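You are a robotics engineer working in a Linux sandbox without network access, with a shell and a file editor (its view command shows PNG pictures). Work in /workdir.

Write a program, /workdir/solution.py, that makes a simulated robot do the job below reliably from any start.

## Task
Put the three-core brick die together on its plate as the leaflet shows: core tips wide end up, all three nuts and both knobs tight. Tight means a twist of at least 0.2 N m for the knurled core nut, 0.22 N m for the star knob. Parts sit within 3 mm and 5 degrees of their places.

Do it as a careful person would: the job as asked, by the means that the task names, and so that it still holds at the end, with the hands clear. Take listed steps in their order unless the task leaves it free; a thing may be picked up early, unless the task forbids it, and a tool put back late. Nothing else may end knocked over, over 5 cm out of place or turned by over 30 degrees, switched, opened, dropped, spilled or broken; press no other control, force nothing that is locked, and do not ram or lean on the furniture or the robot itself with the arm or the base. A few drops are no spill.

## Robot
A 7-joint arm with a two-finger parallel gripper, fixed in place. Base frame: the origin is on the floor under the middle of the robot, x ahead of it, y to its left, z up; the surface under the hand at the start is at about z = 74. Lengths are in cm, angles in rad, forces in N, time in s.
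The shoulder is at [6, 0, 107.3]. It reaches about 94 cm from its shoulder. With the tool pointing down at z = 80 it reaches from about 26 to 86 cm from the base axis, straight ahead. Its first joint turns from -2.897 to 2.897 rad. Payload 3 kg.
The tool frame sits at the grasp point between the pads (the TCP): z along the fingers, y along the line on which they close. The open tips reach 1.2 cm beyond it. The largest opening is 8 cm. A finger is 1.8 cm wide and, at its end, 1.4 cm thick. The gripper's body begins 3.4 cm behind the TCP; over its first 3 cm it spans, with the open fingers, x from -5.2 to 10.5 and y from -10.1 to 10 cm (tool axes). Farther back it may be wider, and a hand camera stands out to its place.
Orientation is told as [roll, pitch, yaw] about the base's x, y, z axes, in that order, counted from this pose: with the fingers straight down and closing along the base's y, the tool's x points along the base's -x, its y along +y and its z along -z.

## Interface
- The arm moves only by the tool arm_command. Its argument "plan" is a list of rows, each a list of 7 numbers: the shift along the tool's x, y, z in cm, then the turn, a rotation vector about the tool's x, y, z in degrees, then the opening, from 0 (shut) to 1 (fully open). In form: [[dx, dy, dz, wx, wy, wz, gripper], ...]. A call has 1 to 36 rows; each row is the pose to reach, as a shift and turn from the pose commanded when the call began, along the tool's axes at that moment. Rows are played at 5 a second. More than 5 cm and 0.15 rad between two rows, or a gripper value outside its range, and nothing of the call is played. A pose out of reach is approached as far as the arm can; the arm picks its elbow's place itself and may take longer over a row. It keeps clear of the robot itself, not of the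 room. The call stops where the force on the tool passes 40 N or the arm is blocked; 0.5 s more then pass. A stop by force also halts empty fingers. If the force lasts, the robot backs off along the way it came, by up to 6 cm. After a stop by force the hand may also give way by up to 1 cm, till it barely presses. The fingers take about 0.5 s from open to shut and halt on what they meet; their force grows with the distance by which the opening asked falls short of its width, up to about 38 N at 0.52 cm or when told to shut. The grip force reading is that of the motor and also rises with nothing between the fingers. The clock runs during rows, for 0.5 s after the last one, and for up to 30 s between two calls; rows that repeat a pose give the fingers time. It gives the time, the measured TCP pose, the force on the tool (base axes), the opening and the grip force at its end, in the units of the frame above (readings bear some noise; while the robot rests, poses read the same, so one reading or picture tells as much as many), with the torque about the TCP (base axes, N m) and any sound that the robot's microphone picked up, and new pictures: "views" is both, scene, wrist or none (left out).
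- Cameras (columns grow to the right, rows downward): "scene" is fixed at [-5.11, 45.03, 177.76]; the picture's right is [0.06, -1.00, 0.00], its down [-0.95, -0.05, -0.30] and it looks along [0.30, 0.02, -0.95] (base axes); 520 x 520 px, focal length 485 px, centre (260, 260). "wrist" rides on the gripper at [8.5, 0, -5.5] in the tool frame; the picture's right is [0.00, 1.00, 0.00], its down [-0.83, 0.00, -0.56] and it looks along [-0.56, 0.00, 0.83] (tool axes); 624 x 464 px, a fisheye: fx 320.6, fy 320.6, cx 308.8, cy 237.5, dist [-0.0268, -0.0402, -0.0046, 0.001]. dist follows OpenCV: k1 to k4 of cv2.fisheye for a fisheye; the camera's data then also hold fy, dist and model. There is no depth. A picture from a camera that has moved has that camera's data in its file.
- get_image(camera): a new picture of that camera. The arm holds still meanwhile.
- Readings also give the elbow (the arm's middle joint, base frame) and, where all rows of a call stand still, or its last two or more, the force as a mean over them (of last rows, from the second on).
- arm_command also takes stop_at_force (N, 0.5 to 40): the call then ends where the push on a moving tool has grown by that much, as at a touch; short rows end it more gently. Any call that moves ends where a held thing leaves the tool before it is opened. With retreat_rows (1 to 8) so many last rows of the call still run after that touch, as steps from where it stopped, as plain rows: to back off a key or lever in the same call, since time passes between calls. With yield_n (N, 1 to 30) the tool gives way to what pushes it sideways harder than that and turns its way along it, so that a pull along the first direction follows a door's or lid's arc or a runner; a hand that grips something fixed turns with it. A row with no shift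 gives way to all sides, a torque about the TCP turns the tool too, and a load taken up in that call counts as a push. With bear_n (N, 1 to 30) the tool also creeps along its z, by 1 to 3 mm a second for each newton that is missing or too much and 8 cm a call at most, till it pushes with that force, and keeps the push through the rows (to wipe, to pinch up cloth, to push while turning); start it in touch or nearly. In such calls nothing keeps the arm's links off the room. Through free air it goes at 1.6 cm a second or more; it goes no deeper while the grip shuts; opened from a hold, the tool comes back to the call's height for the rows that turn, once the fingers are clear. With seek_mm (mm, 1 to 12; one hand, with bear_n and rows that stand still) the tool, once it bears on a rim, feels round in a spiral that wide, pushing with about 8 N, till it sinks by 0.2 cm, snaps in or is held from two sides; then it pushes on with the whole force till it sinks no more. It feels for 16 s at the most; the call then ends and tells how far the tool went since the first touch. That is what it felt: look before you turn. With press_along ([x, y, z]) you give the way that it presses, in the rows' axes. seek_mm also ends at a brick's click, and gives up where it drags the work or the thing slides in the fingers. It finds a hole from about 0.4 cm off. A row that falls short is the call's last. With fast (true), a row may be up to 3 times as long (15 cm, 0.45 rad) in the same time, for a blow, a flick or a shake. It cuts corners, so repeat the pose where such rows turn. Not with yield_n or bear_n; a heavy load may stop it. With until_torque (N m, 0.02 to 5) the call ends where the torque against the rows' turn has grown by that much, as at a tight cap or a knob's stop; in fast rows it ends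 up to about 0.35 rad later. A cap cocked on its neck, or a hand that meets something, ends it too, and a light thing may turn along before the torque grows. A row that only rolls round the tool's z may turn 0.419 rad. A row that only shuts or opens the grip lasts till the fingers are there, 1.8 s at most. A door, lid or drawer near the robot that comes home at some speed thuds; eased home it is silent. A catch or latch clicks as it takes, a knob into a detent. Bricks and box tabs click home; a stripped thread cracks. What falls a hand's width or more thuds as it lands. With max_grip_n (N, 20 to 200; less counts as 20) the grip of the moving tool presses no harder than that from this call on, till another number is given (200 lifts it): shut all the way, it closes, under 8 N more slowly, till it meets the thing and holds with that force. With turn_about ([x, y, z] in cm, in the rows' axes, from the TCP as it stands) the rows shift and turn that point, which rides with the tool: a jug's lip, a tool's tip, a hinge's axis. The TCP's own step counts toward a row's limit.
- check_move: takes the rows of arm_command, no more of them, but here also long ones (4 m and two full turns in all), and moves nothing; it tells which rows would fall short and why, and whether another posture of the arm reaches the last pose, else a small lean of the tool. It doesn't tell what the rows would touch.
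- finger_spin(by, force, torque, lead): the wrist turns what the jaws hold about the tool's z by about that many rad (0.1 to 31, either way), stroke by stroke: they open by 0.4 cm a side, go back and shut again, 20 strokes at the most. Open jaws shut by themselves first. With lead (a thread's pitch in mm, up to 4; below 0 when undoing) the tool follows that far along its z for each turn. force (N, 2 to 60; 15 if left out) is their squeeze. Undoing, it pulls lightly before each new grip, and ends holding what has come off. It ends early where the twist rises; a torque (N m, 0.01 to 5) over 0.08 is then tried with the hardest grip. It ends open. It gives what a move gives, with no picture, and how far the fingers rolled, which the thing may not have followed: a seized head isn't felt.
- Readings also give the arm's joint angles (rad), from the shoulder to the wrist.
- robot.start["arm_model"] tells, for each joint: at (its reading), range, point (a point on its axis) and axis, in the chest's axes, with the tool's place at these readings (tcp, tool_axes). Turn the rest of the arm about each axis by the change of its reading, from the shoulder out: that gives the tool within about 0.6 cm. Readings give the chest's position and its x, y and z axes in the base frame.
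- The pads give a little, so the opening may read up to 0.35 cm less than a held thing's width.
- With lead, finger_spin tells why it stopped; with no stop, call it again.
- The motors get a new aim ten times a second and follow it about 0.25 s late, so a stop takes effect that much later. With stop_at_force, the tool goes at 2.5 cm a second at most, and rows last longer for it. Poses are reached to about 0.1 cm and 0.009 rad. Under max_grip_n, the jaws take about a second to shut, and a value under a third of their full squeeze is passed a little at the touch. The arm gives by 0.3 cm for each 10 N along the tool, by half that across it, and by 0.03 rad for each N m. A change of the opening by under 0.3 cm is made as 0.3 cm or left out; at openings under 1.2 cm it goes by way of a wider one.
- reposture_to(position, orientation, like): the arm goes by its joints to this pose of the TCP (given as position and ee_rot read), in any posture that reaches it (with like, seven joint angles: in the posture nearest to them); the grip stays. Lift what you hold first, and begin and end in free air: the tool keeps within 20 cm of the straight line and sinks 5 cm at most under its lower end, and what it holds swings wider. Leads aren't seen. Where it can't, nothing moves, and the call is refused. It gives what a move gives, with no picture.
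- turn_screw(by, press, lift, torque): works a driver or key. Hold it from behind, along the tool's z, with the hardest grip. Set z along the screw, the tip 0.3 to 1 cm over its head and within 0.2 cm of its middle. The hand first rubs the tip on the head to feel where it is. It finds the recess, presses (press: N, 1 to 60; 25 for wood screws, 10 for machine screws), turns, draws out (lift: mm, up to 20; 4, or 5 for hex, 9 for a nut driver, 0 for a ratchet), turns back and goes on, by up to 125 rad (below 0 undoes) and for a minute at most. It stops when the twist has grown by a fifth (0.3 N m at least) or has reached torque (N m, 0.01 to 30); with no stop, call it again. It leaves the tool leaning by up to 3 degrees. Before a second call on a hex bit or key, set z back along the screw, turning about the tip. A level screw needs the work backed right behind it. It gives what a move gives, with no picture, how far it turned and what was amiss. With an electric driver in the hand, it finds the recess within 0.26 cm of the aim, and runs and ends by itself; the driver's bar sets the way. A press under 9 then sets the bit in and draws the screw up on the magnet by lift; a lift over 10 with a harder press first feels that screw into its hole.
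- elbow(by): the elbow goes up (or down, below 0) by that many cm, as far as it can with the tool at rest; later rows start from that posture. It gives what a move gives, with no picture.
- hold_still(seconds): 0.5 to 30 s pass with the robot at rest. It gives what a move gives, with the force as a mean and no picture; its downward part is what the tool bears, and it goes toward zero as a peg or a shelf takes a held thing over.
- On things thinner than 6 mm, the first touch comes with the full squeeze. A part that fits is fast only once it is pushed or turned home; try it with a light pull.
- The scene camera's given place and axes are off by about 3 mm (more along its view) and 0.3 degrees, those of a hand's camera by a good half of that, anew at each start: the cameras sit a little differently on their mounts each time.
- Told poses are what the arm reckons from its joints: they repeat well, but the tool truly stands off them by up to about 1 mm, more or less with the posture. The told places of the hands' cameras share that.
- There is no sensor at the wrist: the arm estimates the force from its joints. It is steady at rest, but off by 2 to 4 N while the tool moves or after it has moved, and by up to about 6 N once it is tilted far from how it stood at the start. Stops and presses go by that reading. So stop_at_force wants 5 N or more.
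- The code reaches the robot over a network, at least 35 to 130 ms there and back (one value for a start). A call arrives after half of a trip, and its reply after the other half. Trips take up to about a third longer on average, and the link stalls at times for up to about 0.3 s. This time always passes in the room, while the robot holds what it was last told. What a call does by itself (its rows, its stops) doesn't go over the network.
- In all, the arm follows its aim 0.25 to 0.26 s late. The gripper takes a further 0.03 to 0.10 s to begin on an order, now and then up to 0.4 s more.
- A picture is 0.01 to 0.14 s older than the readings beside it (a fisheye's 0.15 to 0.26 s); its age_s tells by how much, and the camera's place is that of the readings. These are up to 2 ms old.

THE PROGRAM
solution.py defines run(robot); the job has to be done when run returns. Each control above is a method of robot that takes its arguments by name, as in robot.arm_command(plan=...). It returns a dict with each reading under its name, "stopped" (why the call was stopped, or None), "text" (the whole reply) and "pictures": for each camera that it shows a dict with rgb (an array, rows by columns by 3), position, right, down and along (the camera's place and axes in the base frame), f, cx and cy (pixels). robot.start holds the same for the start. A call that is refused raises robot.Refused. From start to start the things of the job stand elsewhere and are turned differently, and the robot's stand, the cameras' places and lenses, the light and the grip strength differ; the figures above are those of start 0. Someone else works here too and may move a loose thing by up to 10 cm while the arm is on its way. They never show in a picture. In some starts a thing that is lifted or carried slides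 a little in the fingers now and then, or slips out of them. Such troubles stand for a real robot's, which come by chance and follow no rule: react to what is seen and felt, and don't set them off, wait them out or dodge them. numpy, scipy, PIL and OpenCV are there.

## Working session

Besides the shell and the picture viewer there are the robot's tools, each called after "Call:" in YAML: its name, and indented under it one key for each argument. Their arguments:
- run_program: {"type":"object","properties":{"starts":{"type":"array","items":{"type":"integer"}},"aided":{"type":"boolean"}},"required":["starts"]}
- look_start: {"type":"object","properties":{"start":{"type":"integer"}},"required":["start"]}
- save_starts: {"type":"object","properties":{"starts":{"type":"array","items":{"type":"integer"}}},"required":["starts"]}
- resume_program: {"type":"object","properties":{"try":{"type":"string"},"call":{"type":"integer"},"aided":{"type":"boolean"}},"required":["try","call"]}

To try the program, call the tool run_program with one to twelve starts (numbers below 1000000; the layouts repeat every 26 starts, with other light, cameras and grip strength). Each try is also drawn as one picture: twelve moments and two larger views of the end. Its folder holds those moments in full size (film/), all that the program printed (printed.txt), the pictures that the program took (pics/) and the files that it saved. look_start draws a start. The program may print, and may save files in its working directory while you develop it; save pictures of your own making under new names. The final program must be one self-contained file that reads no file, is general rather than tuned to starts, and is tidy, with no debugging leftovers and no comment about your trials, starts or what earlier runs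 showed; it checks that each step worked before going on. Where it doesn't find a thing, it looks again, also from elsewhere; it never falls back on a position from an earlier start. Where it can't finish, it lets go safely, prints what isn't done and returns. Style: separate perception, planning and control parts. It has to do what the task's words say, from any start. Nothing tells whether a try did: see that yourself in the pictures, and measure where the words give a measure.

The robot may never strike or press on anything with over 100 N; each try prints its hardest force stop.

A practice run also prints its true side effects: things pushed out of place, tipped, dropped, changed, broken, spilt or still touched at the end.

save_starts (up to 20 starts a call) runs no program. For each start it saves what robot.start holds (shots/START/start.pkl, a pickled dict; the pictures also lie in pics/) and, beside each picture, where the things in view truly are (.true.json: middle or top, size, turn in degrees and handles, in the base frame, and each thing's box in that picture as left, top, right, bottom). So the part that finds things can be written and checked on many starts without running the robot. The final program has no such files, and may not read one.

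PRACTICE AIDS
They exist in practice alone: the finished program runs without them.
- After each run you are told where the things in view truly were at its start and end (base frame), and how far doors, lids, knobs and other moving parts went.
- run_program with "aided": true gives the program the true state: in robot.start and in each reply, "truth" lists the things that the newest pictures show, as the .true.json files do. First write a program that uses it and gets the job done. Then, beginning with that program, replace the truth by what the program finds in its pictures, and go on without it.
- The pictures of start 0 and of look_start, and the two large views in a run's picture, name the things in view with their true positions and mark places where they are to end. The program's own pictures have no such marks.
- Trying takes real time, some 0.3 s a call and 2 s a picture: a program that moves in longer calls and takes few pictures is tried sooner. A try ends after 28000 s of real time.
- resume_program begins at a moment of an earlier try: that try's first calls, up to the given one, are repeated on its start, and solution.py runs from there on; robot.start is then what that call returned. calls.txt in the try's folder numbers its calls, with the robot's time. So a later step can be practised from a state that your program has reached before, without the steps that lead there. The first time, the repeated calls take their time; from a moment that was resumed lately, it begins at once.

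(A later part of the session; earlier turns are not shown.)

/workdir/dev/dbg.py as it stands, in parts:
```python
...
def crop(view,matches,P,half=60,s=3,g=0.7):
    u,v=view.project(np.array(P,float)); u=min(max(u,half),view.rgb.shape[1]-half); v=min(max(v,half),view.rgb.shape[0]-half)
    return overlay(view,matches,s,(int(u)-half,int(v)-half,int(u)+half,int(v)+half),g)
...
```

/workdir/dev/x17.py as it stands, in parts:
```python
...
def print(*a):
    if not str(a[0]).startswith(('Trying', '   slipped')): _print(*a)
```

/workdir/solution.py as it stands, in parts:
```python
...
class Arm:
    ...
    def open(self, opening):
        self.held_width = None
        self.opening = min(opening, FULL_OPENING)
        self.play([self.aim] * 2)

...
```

Call:
run_program:
  starts: [365,366,368,369,372,373,374,375,376,380,383,385]
  aided: false

```text
start 365: the program ran to its end; ended at 2026 s after 520 calls; force stops 1, the hardest at 40 N; side effects: none; picture: runs/045_start365/film.png
truly, at the start (base frame, cm): core bridge middle [22.6, 41.0, 77.1], turned -48.0 degrees; core sleeve middle [30.8, 18.6, 74.9], turned 113.0 degrees; core tip middle [42.1, 24.6, 75.1], turned -76.0 degrees; core sleeve middle [56.3, 28.0, 74.9], turned -169.0 degrees; core tip middle [52.7, 36.9, 75.1], turned 98.0 degrees; core sleeve middle [66.1, 10.1, 74.9], turned -30.0 degrees; core tip middle [61.7, 36.0, 75.1], turned 114.0 degrees; short liner middle [8.9, 78.8, 75.5], turned 20.0 degrees; short liner middle [2.7, 47.1, 75.5], turned -59.0 degrees; short liner middle [37.6, 65.8, 75.5], turned -19.0 degrees; short liner middle [23.0, 72.6, 75.5], turned 103.0 degrees; long liner middle [5.5, 58.7, 75.5], turned -37.0 degrees; clamp bar middle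 [17.8, 30.0, 74.5], turned -52.0 degrees; long liner middle [12.0, 64.9, 75.5], turned -82.0 degrees; clamp bar middle [23.8, 32.7, 74.5], turned -46.0 degrees; knurled core nut middle [60.7, 16.8, 74.6], turned 116.0 degrees
truly, at the end (base frame, cm): core bridge middle [34.5, 48.5, 78.0], turned -45.0 degrees; core tip middle [29.5, 53.6, 79.0], turned -83.0 degrees; core tip middle [39.6, 43.4, 79.0], turned 152.0 degrees; core tip middle [34.4, 48.5, 79.0], turned 107.0 degrees; short liner middle [44.0, 48.7, 77.7], turned -45.0 degrees; short liner middle [34.3, 39.0, 77.7], turned -45.0 degrees; short liner middle [24.9, 48.4, 77.7], turned 135.0 degrees; short liner middle [34.7, 58.1, 77.7], turned 135.0 degrees; long liner middle [24.9, 58.2, 77.7], turned -135.0 degrees; clamp bar middle [39.4, 53.4, 79.7], turned -45.0 degrees; long liner middle [44.1, 38.9, 77.7], turned -135.0 degrees; clamp bar middle [29.6, 43.7, 79.7], turned -45.0 degrees; knurled core nut middle [34.5, 48.5, 80.8], turned 72.0 degrees; knurled core nut middle [29.4, 53.6, 80.8], turned 75.0 degrees; knurled core nut middle [39.5, 43.4, 80.8], turned -53.0 degrees; star knob middle [29.6, 43.7, 81.0], turned 63.0 degrees
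The die is assembled.

start 366: the program ran to its end; ended at 1979 s after 529 calls; force stops 0; side effects: none; picture: runs/045_start366/film.png
truly, at the start (base frame, cm): core bridge middle [34.9, 35.7, 77.1], turned -44.0 degrees; core sleeve middle [67.3, 43.4, 74.9], turned -175.0 degrees; core tip middle [59.8, 21.9, 75.1], turned -15.0 degrees; core sleeve middle [55.8, 27.3, 74.9], turned 40.0 degrees; core tip middle [69.2, 24.9, 75.1], turned 85.0 degrees; core sleeve middle [62.0, 50.9, 74.9], turned 10.0 degrees; core tip middle [85.6, 29.2, 75.1], turned -46.0 degrees; short liner middle [26.7, 62.2, 75.5], turned -49.0 degrees; short liner middle [35.2, 70.7, 75.5], turned 140.0 degrees; short liner middle [18.5, 61.8, 75.5], turned -56.0 degrees; short liner middle [24.9, 82.1, 75.5], turned 80.0 degrees; long liner middle [12.5, 49.6, 75.5], turned -29.0 degrees; clamp bar middle [28.9, 27.8, 74.5], turned -47.0 degrees; long liner middle [16.8, 54.4, 75.5], turned -48.0 degrees; clamp bar middle [31.8, 32.5, 74.5], turned -41.0 degrees; knurled core nut middle [49.4, 23.5, 74.6], turned 56.0 degrees
truly, at the end (base frame, cm): core bridge middle [45.0, 45.1, 78.0], turned -45.0 degrees; core tip middle [39.9, 50.3, 79.0], turned -13.0 degrees; core tip middle [45.0, 45.1, 79.0], turned 81.0 degrees; core tip middle [50.0, 40.0, 79.0], turned -178.0 degrees; short liner middle [44.8, 35.5, 77.7], turned -45.0 degrees; short liner middle [45.3, 54.6, 77.7], turned 135.0 degrees; short liner middle [35.4, 44.9, 77.7], turned -45.0 degrees; short liner middle [54.6, 45.3, 77.7], turned 135.0 degrees; long liner middle [35.4, 54.7, 77.7], turned -135.0 degrees; clamp bar middle [40.1, 40.2, 79.7], turned -45.0 degrees; long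 liner middle [54.6, 35.4, 77.7], turned -135.0 degrees; clamp bar middle [49.9, 50.0, 79.7], turned -45.0 degrees; knurled core nut middle [39.9, 50.2, 80.8], turned 23.0 degrees; knurled core nut middle [45.0, 45.1, 80.8], turned -45.0 degrees; knurled core nut middle [50.0, 40.0, 80.8], turned 94.0 degrees; star knob middle [49.9, 49.9, 81.0], turned -177.0 degrees
Trying again at the core nut: the core nut is not between the fingers.
Trying again at the short liner: the part slipped out of the fingers.
The die is assembled.

start 368: the program ran to its end; ended at 1741 s after 460 calls; force stops 0; side effects: none; picture: runs/045_start368/film.png
truly, at the start (base frame, cm): core bridge middle [29.1, 36.1, 77.1], turned -48.0 degrees; core sleeve middle [65.3, 34.3, 74.9], turned 8.0 degrees; core tip middle [51.9, 13.9, 75.1], turned -134.0 degrees; core sleeve middle [47.4, 52.3, 74.9], turned -90.0 degrees; core tip middle [57.9, 30.9, 75.1], turned 128.0 degrees; core sleeve middle [79.5, 26.4, 74.9], turned -150.0 degrees; core tip middle [65.7, 28.2, 75.1], turned -41.0 degrees; short liner middle [20.9, 68.8, 75.5], turned 143.0 degrees; short liner middle [17.3, 62.2, 75.5], turned -19.0 degrees; short liner middle [26.5, 70.2, 75.5], turned 137.0 degrees; short liner middle [29.6, 78.6, 75.5], turned -79.0 degrees; long liner middle [-2.0, 60.5, 75.5], turned 133.0 degrees; clamp bar middle [20.8, 29.7, 74.5], turned 131.0 degrees; long liner middle [9.3, 57.3, 75.5], turned -53.0 degrees; clamp bar middle [24.0, 33.8, 74.5], turned -46.0 degrees; knurled core nut middle [41.5, 13.5, 74.6], turned -112.0 degrees
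truly, at the end (base frame, cm): core bridge middle [38.0, 45.1, 78.0], turned -45.0 degrees; core sleeve middle [32.9, 50.1, 77.0], turned 8.0 degrees; core tip middle [32.9, 50.1, 79.0], turned -135.0 degrees; core sleeve middle [43.1, 39.9, 77.0], turned -83.0 degrees; core tip middle [38.0, 45.1, 79.0], turned 111.0 degrees; core sleeve middle [38.0, 45.0, 77.0], turned -137.0 degrees; core tip middle [43.1, 39.9, 79.0], turned -38.0 degrees; short liner middle [37.8, 35.5, 77.7], turned 135.0 degrees; short liner middle [28.4, 44.9, 77.7], turned 135.0 degrees; short liner middle [38.2, 54.6, 77.7], turned 135.0 degrees; short liner middle [47.5, 45.3, 77.7], turned -45.0 degrees; long liner middle [28.4, 54.7, 77.7], turned 45.0 degrees; clamp bar middle [33.1, 40.2, 79.7], turned 135.0 degrees; long liner middle [47.6, 35.5, 77.7], turned -135.0 degrees; clamp bar middle [42.9, 50.0, 79.7], turned -45.0 degrees; knurled core nut middle [32.9, 50.2, 80.8], turned -102.0 degrees
Trying again at the long liner: the long liner is not between the fingers.
The die is assembled.

start 369: the program ran to its end; ended at 1730 s after 473 calls; force stops 0; side effects: none; picture: runs/045_start369/film.png
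truly, at the start (base frame, cm): core bridge middle [25.8, 46.4, 77.1], turned -46.0 degrees; core sleeve middle [54.3, 54.2, 74.9], turned -26.0 degrees; core tip middle [54.1, 36.9, 75.1], turned -59.0 degrees; core sleeve middle [59.9, 28.4, 74.9], turned 59.0 degrees; core tip middle [54.6, 24.1, 75.1], turned -79.0 degrees; core sleeve middle [62.4, 31.9, 74.9], turned 149.0 degrees; core tip middle [60.3, 44.6, 75.1], turned -54.0 degrees; short liner middle [18.8, 67.8, 75.5], turned 134.0 degrees; short liner middle [28.2, 82.9, 75.5], turned 133.0 degrees; short liner middle [40.6, 70.6, 75.5], turned 135.0 degrees; short liner middle [21.1, 77.2, 75.5], turned -62.0 degrees; long liner middle [8.9, 61.5, 75.5], turned -162.0 degrees; clamp bar middle [17.4, 39.2, 74.5], turned 140.0 degrees; long liner middle [6.5, 73.8, 75.5], turned -130.0 degrees; clamp bar middle [24.2, 40.5, 74.5], turned -44.0 degrees; knurled core nut middle [47.0, 30.3, 74.6], turned -137.0 degrees
truly, at the end (base frame, cm): core bridge middle [38.0, 52.1, 78.0], turned -45.0 degrees; core tip middle [32.9, 57.1, 79.0], turned -94.0 degrees; core tip middle [38.0, 52.1, 79.0], turned -82.0 degrees; core tip middle [43.1, 47.0, 79.0], turned -58.0 degrees; short liner middle [38.2, 61.7, 77.7], turned 135.0 degrees; short liner middle [47.6, 52.3, 77.7], turned 135.0 degrees; short liner middle [28.5, 51.9, 77.7], turned 135.0 degrees; short liner middle [37.8, 42.5, 77.7], turned -45.0 degrees; long liner middle [28.4, 61.7, 77.7], turned 45.0 degrees; clamp bar middle [33.2, 47.2, 79.7], turned 135.0 degrees; long liner middle [47.6, 42.5, 77.7], turned -135.0 degrees; clamp bar middle [42.9, 56.9, 79.7], turned -45.0 degrees; knurled core nut middle [33.0, 57.2, 80.8], turned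 168.0 degrees; knurled core nut middle [43.1, 46.9, 80.8], turned 93.0 degrees; knurled core nut middle [38.0, 52.1, 80.8], turned 132.0 degrees; star knob middle [33.1, 47.2, 81.0], turned -167.0 degrees
Trying again at the core sleeve: the part slipped out of the fingers.
The die is assembled.

start 372: the program ran to its end; ended at 2163 s after 566 calls; force stops 0; side effects: none; picture: runs/045_start372/film.png
truly, at the start (base frame, cm): core bridge middle [41.6, 13.8, 77.1], turned -87.0 degrees; core sleeve middle [45.1, -14.8, 74.9], turned 44.0 degrees; core tip middle [57.7, -17.5, 75.1], turned -76.0 degrees; core sleeve middle [66.5, -1.5, 74.9], turned -177.0 degrees; core tip middle [63.2, -17.2, 75.1], turned -85.0 degrees; core sleeve middle [47.8, -21.7, 74.9], turned 35.0 degrees; core tip middle [70.7, -29.2, 75.1], turned 16.0 degrees; short liner middle [71.4, 38.9, 75.5], turned 65.0 degrees; short liner middle [49.2, 31.8, 75.5], turned 62.0 degrees; short liner middle [57.9, 35.2, 75.5], turned -81.0 degrees; short liner middle [64.6, 31.8, 75.5], turned -86.0 degrees; long liner middle [41.3, 38.8, 75.5], turned 78.0 degrees; clamp bar middle [31.7, -1.3, 74.5], turned 88.0 degrees; long liner middle [34.0, 35.0, 75.5], turned 84.0 degrees; clamp bar middle [35.7, 7.6, 74.5], turned -90.0 degrees; knurled core nut middle [39.7, -16.5, 74.6], turned 13.0 degrees
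truly, at the end (base frame, cm): core bridge middle [53.7, 5.0, 78.0], turned -90.0 degrees; core tip middle [53.7, 5.0, 79.0], turned -96.0 degrees; core tip middle [53.7, 12.3, 79.0], turned -78.0 degrees; core tip middle [53.7, -2.2, 79.0], turned 9.0 degrees; short liner middle [60.6, 11.6, 77.7], turned 90.0 degrees; short liner middle [46.8, 11.6, 77.7], turned 90.0 degrees; short liner middle [46.8, -1.7, 77.7], turned -90.0 degrees; short liner middle [60.6, -1.6, 77.7], turned -90.0 degrees; long liner middle [53.7, -8.6, 77.7], turned 0.0 degrees; clamp bar middle [60.6, 5.0, 79.7], turned 90.0 degrees; long liner middle [53.7, 18.6, 77.7], turned 0.0 degrees; clamp bar middle [46.8, 5.1, 79.7], turned -90.0 degrees; knurled core nut middle [53.7, 12.2, 80.8], turned -2.0 degrees; knurled core nut middle [53.7, 5.0, 80.8], turned -118.0 degrees; knurled core nut middle [53.7, -2.2, 80.8], turned 155.0 degrees; star knob middle [46.8, 5.0, 81.0], turned 169.0 degrees
The die is assembled.

start 373: the program ran to its end; ended at 1768 s after 476 calls; force stops 0; side effects: none; picture: runs/045_start373/film.png
truly, at the start (base frame, cm): core bridge middle [39.7, -25.2, 77.1], turned -137.0 degrees; core sleeve middle [51.7, -49.6, 74.9], turned 177.0 degrees; core tip middle [23.2, -52.6, 75.1], turned 159.0 degrees; core sleeve middle [13.8, -36.2, 74.9], turned 19.0 degrees; core tip middle [32.3, -48.3, 75.1], turned 25.0 degrees; core sleeve middle [27.4, -73.2, 74.9], turned -95.0 degrees; core tip middle [38.7, -73.2, 75.1], turned -49.0 degrees; short liner middle [81.6, -26.9, 75.5], turned 18.0 degrees; short liner middle [70.9, -7.7, 75.5], turned 65.0 degrees; short liner middle [69.5, -18.8, 75.5], turned -138.0 degrees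; short liner middle [75.4, -21.8, 75.5], turned -133.0 degrees; long liner middle [49.9, -5.2, 75.5], turned -124.0 degrees; clamp bar middle [25.1, -22.4, 74.5], turned 46.0 degrees; long liner middle [58.7, -4.3, 75.5], turned -140.0 degrees; clamp bar middle [33.6, -23.0, 74.5], turned -136.0 degrees; knurled core nut middle [11.1, -52.1, 74.6], turned 111.0 degrees
truly, at the end (base frame, cm): core bridge middle [48.6, -34.4, 78.0], turned -135.0 degrees; core sleeve middle [48.6, -34.4, 77.0], turned 175.0 degrees; core tip middle [53.7, -29.3, 79.0], turned 153.0 degrees; core sleeve middle [53.7, -29.3, 77.0], turned 46.0 degrees; core tip middle [48.6, -34.4, 79.0], turned 83.0 degrees; core sleeve middle [43.4, -39.5, 77.0], turned -64.0 degrees; core tip middle [43.4, -39.5, 79.0], turned -54.0 degrees; short liner middle [48.8, -44.0, 77.7], turned -135.0 degrees; short liner middle [39.1, -34.3, 77.7], turned 45.0 degrees; short liner middle [48.4, -24.9, 77.7], turned -135.0 degrees; short liner middle [58.2, -34.6, 77.7], turned -135.0 degrees; long liner middle [38.9, -44.1, 77.7], turned 135.0 degrees; clamp bar middle [53.4, -39.4, 79.7], turned 45.0 degrees; long liner middle [58.2, -24.9, 77.7], turned 135.0 degrees; clamp bar middle [43.7, -29.6, 79.7], turned -135.0 degrees; knurled core nut middle [48.6, -34.4, 80.8], turned 85.0 degrees
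The die is assembled.

start 374: the program ran to its end; ended at 2118 s after 576 calls; force stops 0; side effects: none; picture: runs/045_start374/film.png
truly, at the start (base frame, cm): core bridge middle [36.5, 35.0, 77.1], turned -41.0 degrees; core sleeve middle [72.7, 20.9, 74.9], turned 139.0 degrees; core tip middle [59.4, 14.4, 75.1], turned 50.0 degrees; core sleeve middle [69.4, 32.2, 74.9], turned 65.0 degrees; core tip middle [66.3, 23.8, 75.1], turned -35.0 degrees; core sleeve middle [46.3, 17.1, 74.9], turned -149.0 degrees; core tip middle [63.9, 30.0, 75.1], turned -172.0 degrees; short liner middle [15.0, 62.1, 75.5], turned 135.0 degrees; short liner middle [2.9, 55.8, 75.5], turned 136.0 degrees; short liner middle [25.0, 70.3, 75.5], turned -47.0 degrees; short liner middle [36.0, 75.0, 75.5], turned 64.0 degrees; long liner middle [12.2, 55.9, 75.5], turned -33.0 degrees; clamp bar middle [27.2, 28.4, 74.5], turned -42.0 degrees; long liner middle [15.9, 69.0, 75.5], turned 125.0 degrees; clamp bar middle [32.4, 30.8, 74.5], turned -46.0 degrees; knurled core nut middle [54.9, 9.1, 74.6], turned 84.0 degrees
truly, at the end (base frame, cm): core bridge middle [45.0, 45.1, 78.0], turned -45.0 degrees; core tip middle [40.0, 50.2, 79.0], turned 47.0 degrees; core tip middle [50.0, 39.9, 79.0], turned -40.0 degrees; core tip middle [45.0, 45.1, 79.0], turned 168.0 degrees; short liner middle [45.3, 54.6, 77.7], turned 135.0 degrees; short liner middle [44.8, 35.5, 77.7], turned 135.0 degrees; short liner middle [35.4, 44.9, 77.7], turned -45.0 degrees; short liner middle [54.6, 45.2, 77.7], turned 135.0 degrees; long liner middle [35.4, 54.7, 77.7], turned -135.0 degrees; clamp bar middle [50.0, 49.9, 79.7], turned -45.0 degrees; long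 liner middle [54.6, 35.4, 77.7], turned 45.0 degrees; clamp bar middle [40.1, 40.2, 79.7], turned -45.0 degrees; knurled core nut middle [39.9, 50.2, 80.8], turned 62.0 degrees; knurled core nut middle [50.1, 40.0, 80.8], turned -30.0 degrees; knurled core nut middle [45.0, 45.1, 80.8], turned -77.0 degrees; star knob middle [40.1, 40.2, 81.0], turned -178.0 degrees
Trying again at the core sleeve: the core sleeve is not between the fingers.
The die is assembled.

start 375: the program ran to its end; ended at 2279 s after 600 calls; force stops 0; side effects: none; picture: runs/045_start375/film.png
truly, at the start (base frame, cm): core bridge middle [34.7, -22.6, 77.1], turned -133.0 degrees; core sleeve middle [8.9, -62.0, 74.9], turned 134.0 degrees; core tip middle [21.1, -47.5, 75.1], turned -120.0 degrees; core sleeve middle [14.2, -37.9, 74.9], turned -93.0 degrees; core tip middle [28.7, -57.6, 75.1], turned -142.0 degrees; core sleeve middle [43.9, -53.1, 74.9], turned 147.0 degrees; core tip middle [32.1, -48.0, 75.1], turned -18.0 degrees; short liner middle [61.1, -6.7, 75.5], turned -131.0 degrees; short liner middle [65.3, -12.3, 75.5], turned -139.0 degrees; short liner middle [68.7, -21.6, 75.5], turned -76.0 degrees; short liner middle [81.6, -20.8, 75.5], turned 106.0 degrees; long liner middle [54.8, 4.1, 75.5], turned -135.0 degrees; clamp bar middle [18.7, -23.5, 74.5], turned -141.0 degrees; long liner middle [53.2, -4.3, 75.5], turned -142.0 degrees; clamp bar middle [33.6, -17.8, 74.5], turned -135.0 degrees; knurled core nut middle [24.0, -41.4, 74.6], turned -89.0 degrees
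truly, at the end (base frame, cm): core bridge middle [45.1, -30.9, 78.0], turned -135.0 degrees; core tip middle [50.2, -25.8, 79.0], turned -127.0 degrees; core tip middle [45.0, -30.8, 79.0], turned -147.0 degrees; core tip middle [40.0, -35.9, 79.0], turned -88.0 degrees; short liner middle [35.5, -30.7, 77.7], turned -135.0 degrees; short liner middle [54.6, -31.1, 77.7], turned -135.0 degrees; short liner middle [45.2, -40.5, 77.7], turned -135.0 degrees; short liner middle [44.9, -21.4, 77.7], turned -135.0 degrees; long liner middle [54.7, -21.3, 77.7], turned 135.0 degrees; clamp bar middle [50.0, -35.7, 79.7], turned -135.0 degrees; long liner middle [35.5, -40.5, 77.7], turned 135.0 degrees; clamp bar middle [40.2, -26.0, 79.7], turned -135.0 degrees; knurled core nut middle [50.2, -25.8, 80.8], turned -86.0 degrees; knurled core nut middle [45.1, -30.9, 80.8], turned -143.0 degrees; knurled core nut middle [40.0, -35.9, 80.8], turned -26.0 degrees; star knob middle [49.9, -35.8, 81.0], turned 160.0 degrees
Trying again at the short liner: the short liner sits askew in the fingers.
The die is assembled.

start 376: the program ran to its end; ended at 1715 s after 450 calls; force stops 0; side effects: none; picture: runs/045_start376/film.png
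truly, at the start (base frame, cm): core bridge middle [39.7, -16.2, 77.1], turned -134.0 degrees; core sleeve middle [21.6, -35.8, 74.9], turned 98.0 degrees; core tip middle [22.4, -42.2, 75.1], turned 112.0 degrees; core sleeve middle [11.2, -46.4, 74.9], turned -21.0 degrees; core tip middle [35.1, -48.8, 75.1], turned -142.0 degrees; core sleeve middle [35.6, -58.8, 74.9], turned -20.0 degrees; core tip middle [27.4, -66.4, 75.1], turned 28.0 degrees; short liner middle [65.2, 0.8, 75.5], turned -153.0 degrees; short liner middle [78.1, -15.9, 75.5], turned 131.0 degrees; short liner middle [49.4, 8.5, 75.5], turned -116.0 degrees; short liner middle [67.6, -13.8, 75.5], turned -31.0 degrees; long liner middle [54.3, 4.7, 75.5], turned -129.0 degrees; clamp bar middle [28.8, -16.2, 74.5], turned -133.0 degrees; long liner middle [57.6, 1.2, 75.5], turned -134.0 degrees; clamp bar middle [35.4, -15.0, 74.5], turned -135.0 degrees; knurled core nut middle [28.0, -52.6, 74.6], turned 160.0 degrees
truly, at the end (base frame, cm): core bridge middle [48.6, -27.4, 78.0], turned -135.0 degrees; core tip middle [53.6, -22.3, 79.0], turned 110.0 degrees; core tip middle [48.6, -27.4, 79.0], turned -118.0 degrees; core tip middle [43.4, -32.5, 79.0], turned 26.0 degrees; short liner middle [58.2, -27.6, 77.7], turned -135.0 degrees; short liner middle [48.4, -17.9, 77.7], turned -135.0 degrees; short liner middle [39.0, -27.2, 77.7], turned -135.0 degrees; short liner middle [48.8, -37.0, 77.7], turned 45.0 degrees; long liner middle [58.2, -17.8, 77.7], turned 135.0 degrees; clamp bar middle [43.8, -22.5, 79.7], turned -135.0 degrees; long liner middle [38.9, -37.0, 77.7], turned 135.0 degrees; clamp bar middle [53.4, -32.3, 79.7], turned -135.0 degrees; knurled core nut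 middle [48.6, -27.4, 80.8], turned 122.0 degrees; knurled core nut middle [53.7, -22.3, 80.8], turned -5.0 degrees; knurled core nut middle [43.4, -32.5, 80.8], turned 77.0 degrees; star knob middle [43.7, -22.5, 81.0], turned 4.0 degrees
The die is assembled.

start 380: the program ran to its end; ended at 1679 s after 455 calls; force stops 0; side effects: none; picture: runs/045_start380/film.png
truly, at the start (base frame, cm): core bridge middle [38.4, 34.1, 77.1], turned -48.0 degrees; core sleeve middle [66.4, 29.0, 74.9], turned 14.0 degrees; core tip middle [50.5, 10.2, 75.1], turned 72.0 degrees; core sleeve middle [70.9, 38.4, 74.9], turned 132.0 degrees; core tip middle [61.7, 24.3, 75.1], turned 59.0 degrees; core sleeve middle [64.0, 19.0, 74.9], turned 159.0 degrees; core tip middle [65.4, 35.5, 75.1], turned 120.0 degrees; short liner middle [25.5, 80.8, 75.5], turned 53.0 degrees; short liner middle [19.4, 66.3, 75.5], turned -55.0 degrees; short liner middle [28.2, 65.7, 75.5], turned 132.0 degrees; short liner middle [39.9, 78.5, 75.5], turned -95.0 degrees; long liner middle [5.1, 60.3, 75.5], turned 17.0 degrees; clamp bar middle [22.4, 34.1, 74.5], turned -47.0 degrees; long liner middle [22.2, 52.2, 75.5], turned -125.0 degrees; clamp bar middle [31.9, 33.2, 74.5], turned -40.0 degrees; knurled core nut middle [43.5, 17.9, 74.6], turned 101.0 degrees
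truly, at the end (base frame, cm): core bridge middle [45.0, 45.1, 78.0], turned -45.0 degrees; core tip middle [39.9, 50.2, 79.0], turned 68.0 degrees; core tip middle [45.0, 45.1, 79.0], turned 58.0 degrees; core tip middle [50.1, 40.0, 79.0], turned 163.0 degrees; short liner middle [45.2, 54.6, 77.7], turned 135.0 degrees; short liner middle [35.5, 44.8, 77.7], turned -45.0 degrees; short liner middle [44.8, 35.5, 77.7], turned 135.0 degrees; short liner middle [54.6, 45.3, 77.7], turned -45.0 degrees; long liner middle [35.3, 54.7, 77.7], turned -135.0 degrees; clamp bar middle [40.1, 40.2, 79.7], turned -45.0 degrees; long liner middle [54.6, 35.4, 77.7], turned -135.0 degrees; clamp bar middle [49.9, 50.0, 79.7], turned -45.0 degrees; knurled core nut middle [39.9, 50.2, 80.8], turned 67.0 degrees; knurled core nut middle [50.0, 40.0, 80.8], turned 14.0 degrees; knurled core nut middle [45.0, 45.1, 80.8], turned -85.0 degrees; star knob middle [49.9, 49.9, 81.0], turned -88.0 degrees
The die is assembled.

start 383: the program ran to its end; ended at 1743 s after 473 calls; force stops 0; side effects: none; picture: runs/045_start383/film.png
truly, at the start (base frame, cm): core bridge middle [38.4, -19.5, 77.1], turned -136.0 degrees; core sleeve middle [17.9, -47.0, 74.9], turned -118.0 degrees; core tip middle [18.1, -39.9, 75.1], turned -32.0 degrees; core sleeve middle [41.5, -67.8, 74.9], turned -96.0 degrees; core tip middle [24.5, -53.1, 75.1], turned -150.0 degrees; core sleeve middle [25.2, -45.4, 74.9], turned -85.0 degrees; core tip middle [32.6, -61.2, 75.1], turned -10.0 degrees; short liner middle [61.2, -6.0, 75.5], turned -144.0 degrees; short liner middle [63.4, -11.1, 75.5], turned -143.0 degrees; short liner middle [75.7, -17.1, 75.5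], turned 29.0 degrees; short liner middle [66.8, -28.3, 75.5], turned 48.0 degrees; long liner middle [49.4, 4.7, 75.5], turned -164.0 degrees; clamp bar middle [15.3, -26.8, 74.5], turned 43.0 degrees; long liner middle [59.0, 0.4, 75.5], turned 39.0 degrees; clamp bar middle [32.8, -18.2, 74.5], turned -135.0 degrees; knurled core nut middle [14.4, -35.3, 74.6], turned 175.0 degrees
truly, at the end (base frame, cm): core bridge middle [45.1, -30.9, 78.0], turned -135.0 degrees; core tip middle [50.2, -25.8, 79.0], turned -33.0 degrees; core tip middle [45.1, -30.8, 79.0], turned -150.0 degrees; core tip middle [40.0, -35.9, 79.0], turned -10.0 degrees; short liner middle [44.9, -21.3, 77.7], turned -135.0 degrees; short liner middle [35.5, -30.7, 77.7], turned -135.0 degrees; short liner middle [45.2, -40.5, 77.7], turned 45.0 degrees; short liner middle [54.6, -31.1, 77.7], turned 45.0 degrees; long liner middle [54.7, -21.3, 77.7], turned 135.0 degrees; clamp bar middle [50.0, -35.7, 79.7], turned 45.0 degrees; long liner middle [35.4, -40.4, 77.7], turned -45.0 degrees; clamp bar middle [40.2, -26.0, 79.7], turned -135.0 degrees; knurled core nut middle [50.2, -25.8, 80.8], turned 150.0 degrees; knurled core nut middle [45.1, -30.9, 80.8], turned -179.0 degrees; knurled core nut middle [39.9, -35.9, 80.8], turned -134.0 degrees; star knob middle [40.2, -26.0, 81.0], turned 155.0 degrees
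Trying again at the long liner: the part slipped out of the fingers.
The die is assembled.

start 385: the program ran to its end; ended at 2109 s after 538 calls; force stops 0; side effects: none; picture: runs/045_start385/film.png
truly, at the start (base frame, cm): core bridge middle [25.7, 39.3, 77.1], turned -44.0 degrees; core sleeve middle [39.0, 26.8, 74.9], turned -142.0 degrees; core tip middle [48.1, 12.4, 75.1], turned -23.0 degrees; core sleeve middle [73.0, 25.6, 74.9], turned 23.0 degrees; core tip middle [49.0, 21.2, 75.1], turned -14.0 degrees; core sleeve middle [68.8, 36.6, 74.9], turned -150.0 degrees; core tip middle [56.3, 23.9, 75.1], turned -61.0 degrees; short liner middle [15.4, 61.3, 75.5], turned -28.0 degrees; short liner middle [36.7, 65.8, 75.5], turned -25.0 degrees; short liner middle [28.3, 74.7, 75.5], turned -173.0 degrees; short liner middle [50.6, 51.6, 75.5], turned 117.0 degrees; long liner middle [1.8, 50.7, 75.5], turned -50.0 degrees; clamp bar middle [19.2, 30.2, 74.5], turned -44.0 degrees; long liner middle [6.2, 57.6, 75.5], turned -45.0 degrees; clamp bar middle [21.9, 33.2, 74.5], turned -43.0 degrees; knurled core nut middle [57.3, 30.8, 74.6], turned -62.0 degrees
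truly, at the end (base frame, cm): core bridge middle [38.0, 45.1, 78.0], turned -45.0 degrees; core tip middle [32.9, 50.2, 79.0], turned -13.0 degrees; core tip middle [38.0, 45.0, 79.0], turned -36.0 degrees; core tip middle [43.1, 39.9, 79.0], turned -13.0 degrees; short liner middle [47.6, 45.2, 77.7], turned -45.0 degrees; short liner middle [28.4, 44.9, 77.7], turned 135.0 degrees; short liner middle [38.2, 54.6, 77.7], turned -45.0 degrees; short liner middle [37.8, 35.5, 77.7], turned -45.0 degrees; long liner middle [47.6, 35.4, 77.7], turned -135.0 degrees; clamp bar middle [42.9, 49.9, 79.7], turned -45.0 degrees; long liner middle [28.4, 54.7, 77.7], turned -135.0 degrees; clamp bar middle [33.0, 40.2, 79.7], turned -45.0 degrees; knurled core nut middle [32.9, 50.2, 80.8], turned -83.0 degrees; knurled core nut middle [43.0, 39.9, 80.8], turned -40.0 degrees; knurled core nut middle [38.0, 45.1, 80.8], turned -36.0 degrees; star knob middle [33.1, 40.2, 81.0], turned -84.0 degrees
The die is assembled.
```

```bash
cd /workdir; ls runs/045_start365 runs/045_start365/film; ls runs/045_start365/pics | tail -4; python -c "
from PIL import Image
print(Image.open('runs/045_start365/film.png').size)"; grep -n -i -E "torque|stop" runs/045_start365/calls.txt | head -8; sed -n 1,6p runs/045_start365/calls.txt; cmp solution.py runs/045_start365/solution.py && echo same
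```

```text
runs/045_start365:
calls.txt
film
film.png
pics
printed.txt
solution.py

runs/045_start365/film:
00_0s.png
01_46s.png
02_95s.png
03_132s.png
04_195s.png
05_284s.png
06_521s.png
07_876s.png
08_1235s.png
09_1450s.png
10_1759s.png
11_2026s.png
541_wrist.json
541_wrist.png
573_wrist.json
573_wrist.png
(1280, 1000)
1 4.5 s arm_command
2 5.5 s arm_command
3 8.7 s arm_command
4 9.7 s arm_command
5 14.2 s arm_command
6 15.2 s arm_command
same
```

View /workdir/runs/045_start365/film.png

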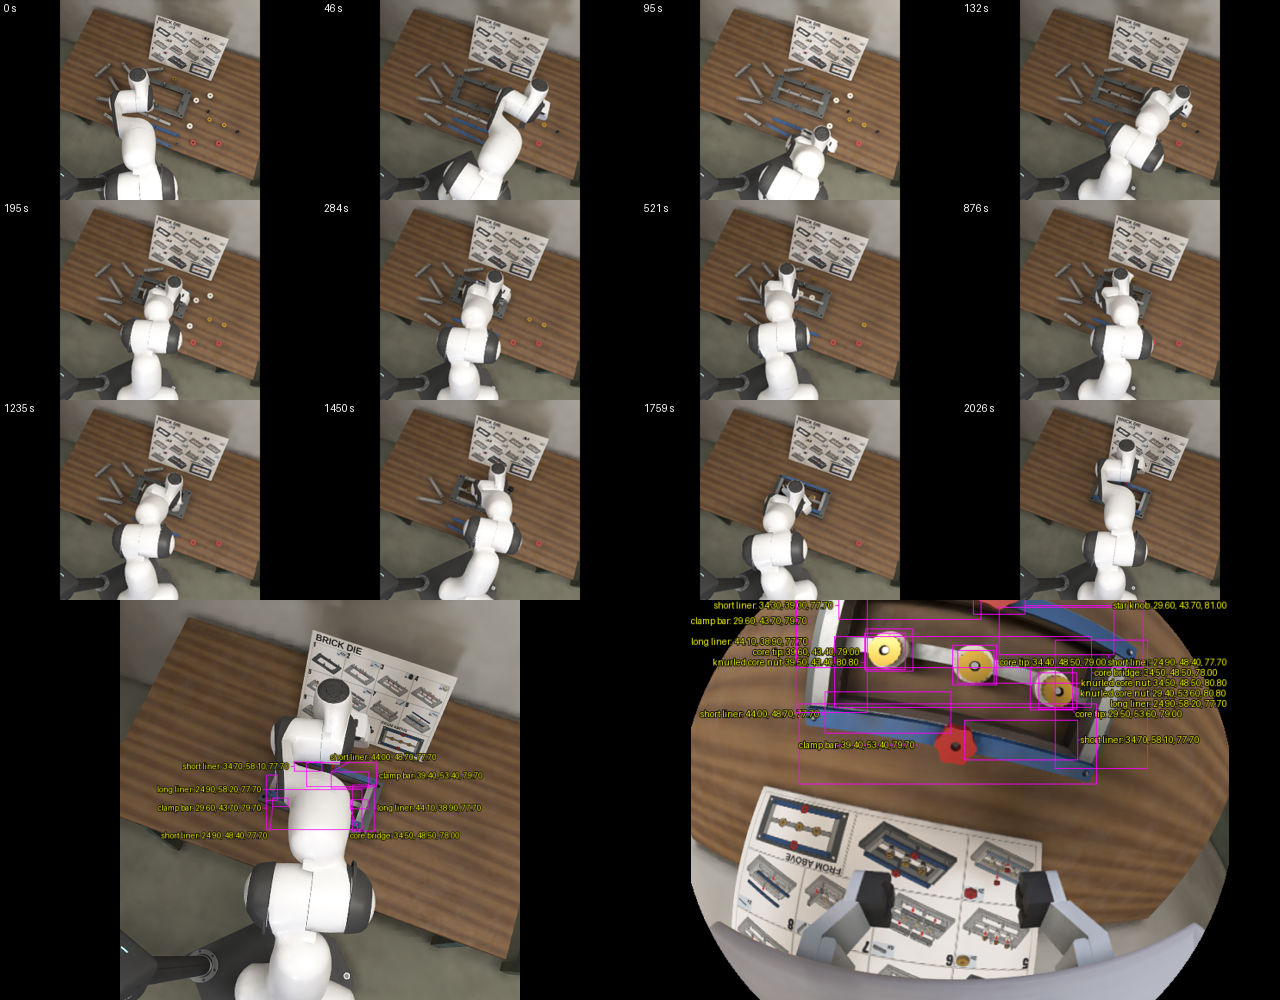

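```bash
cd /workdir; python - <<'E'
from PIL import Image, ImageDraw
import glob
ds=sorted(glob.glob('runs/045_start*'))
for part in (0,1):
    S=Image.new('RGB',(3*560,2*(300+300)))
    for k,d in enumerate(ds[6*part:6*part+6]):
        f=Image.open(d+'/film.png').convert('RGB')
        w=f.crop((680,600,1240,900))
        last=sorted(glob.glob(d+'/pics/*_wrist.png'))[-1]
        p=Image.open(last).convert('RGB').crop((32,0,592,300))
        x,y=(k%3)*560,(k//3)*600
        S.paste(w,(x,y)); S.paste(p,(x,y+300)); ImageDraw.Draw(S).text((x+4,y+304),d[-3:],fill=(0,255,0))
    S.save(f'tmp/end045_{part}.png')
E
for d in runs/045_*; do echo $d $(grep -c finger_spin $d/calls.txt) $(grep -c . $d/printed.txt) $(grep -c "could not be felt" $d/printed.txt); done; grep -v -E "arm_command$|finger_spin$" runs/045_start365/calls.txt | head -70
```

```text
runs/045_start365 12 1 0
runs/045_start366 13 3 0
runs/045_start368 10 2 0
runs/045_start369 10 2 0
runs/045_start372 13 1 0
runs/045_start373 10 1 0
runs/045_start374 10 2 0
runs/045_start375 12 2 0
runs/045_start376 10 1 0
runs/045_start380 10 1 0
runs/045_start383 10 2 0
runs/045_start385 12 1 0
```

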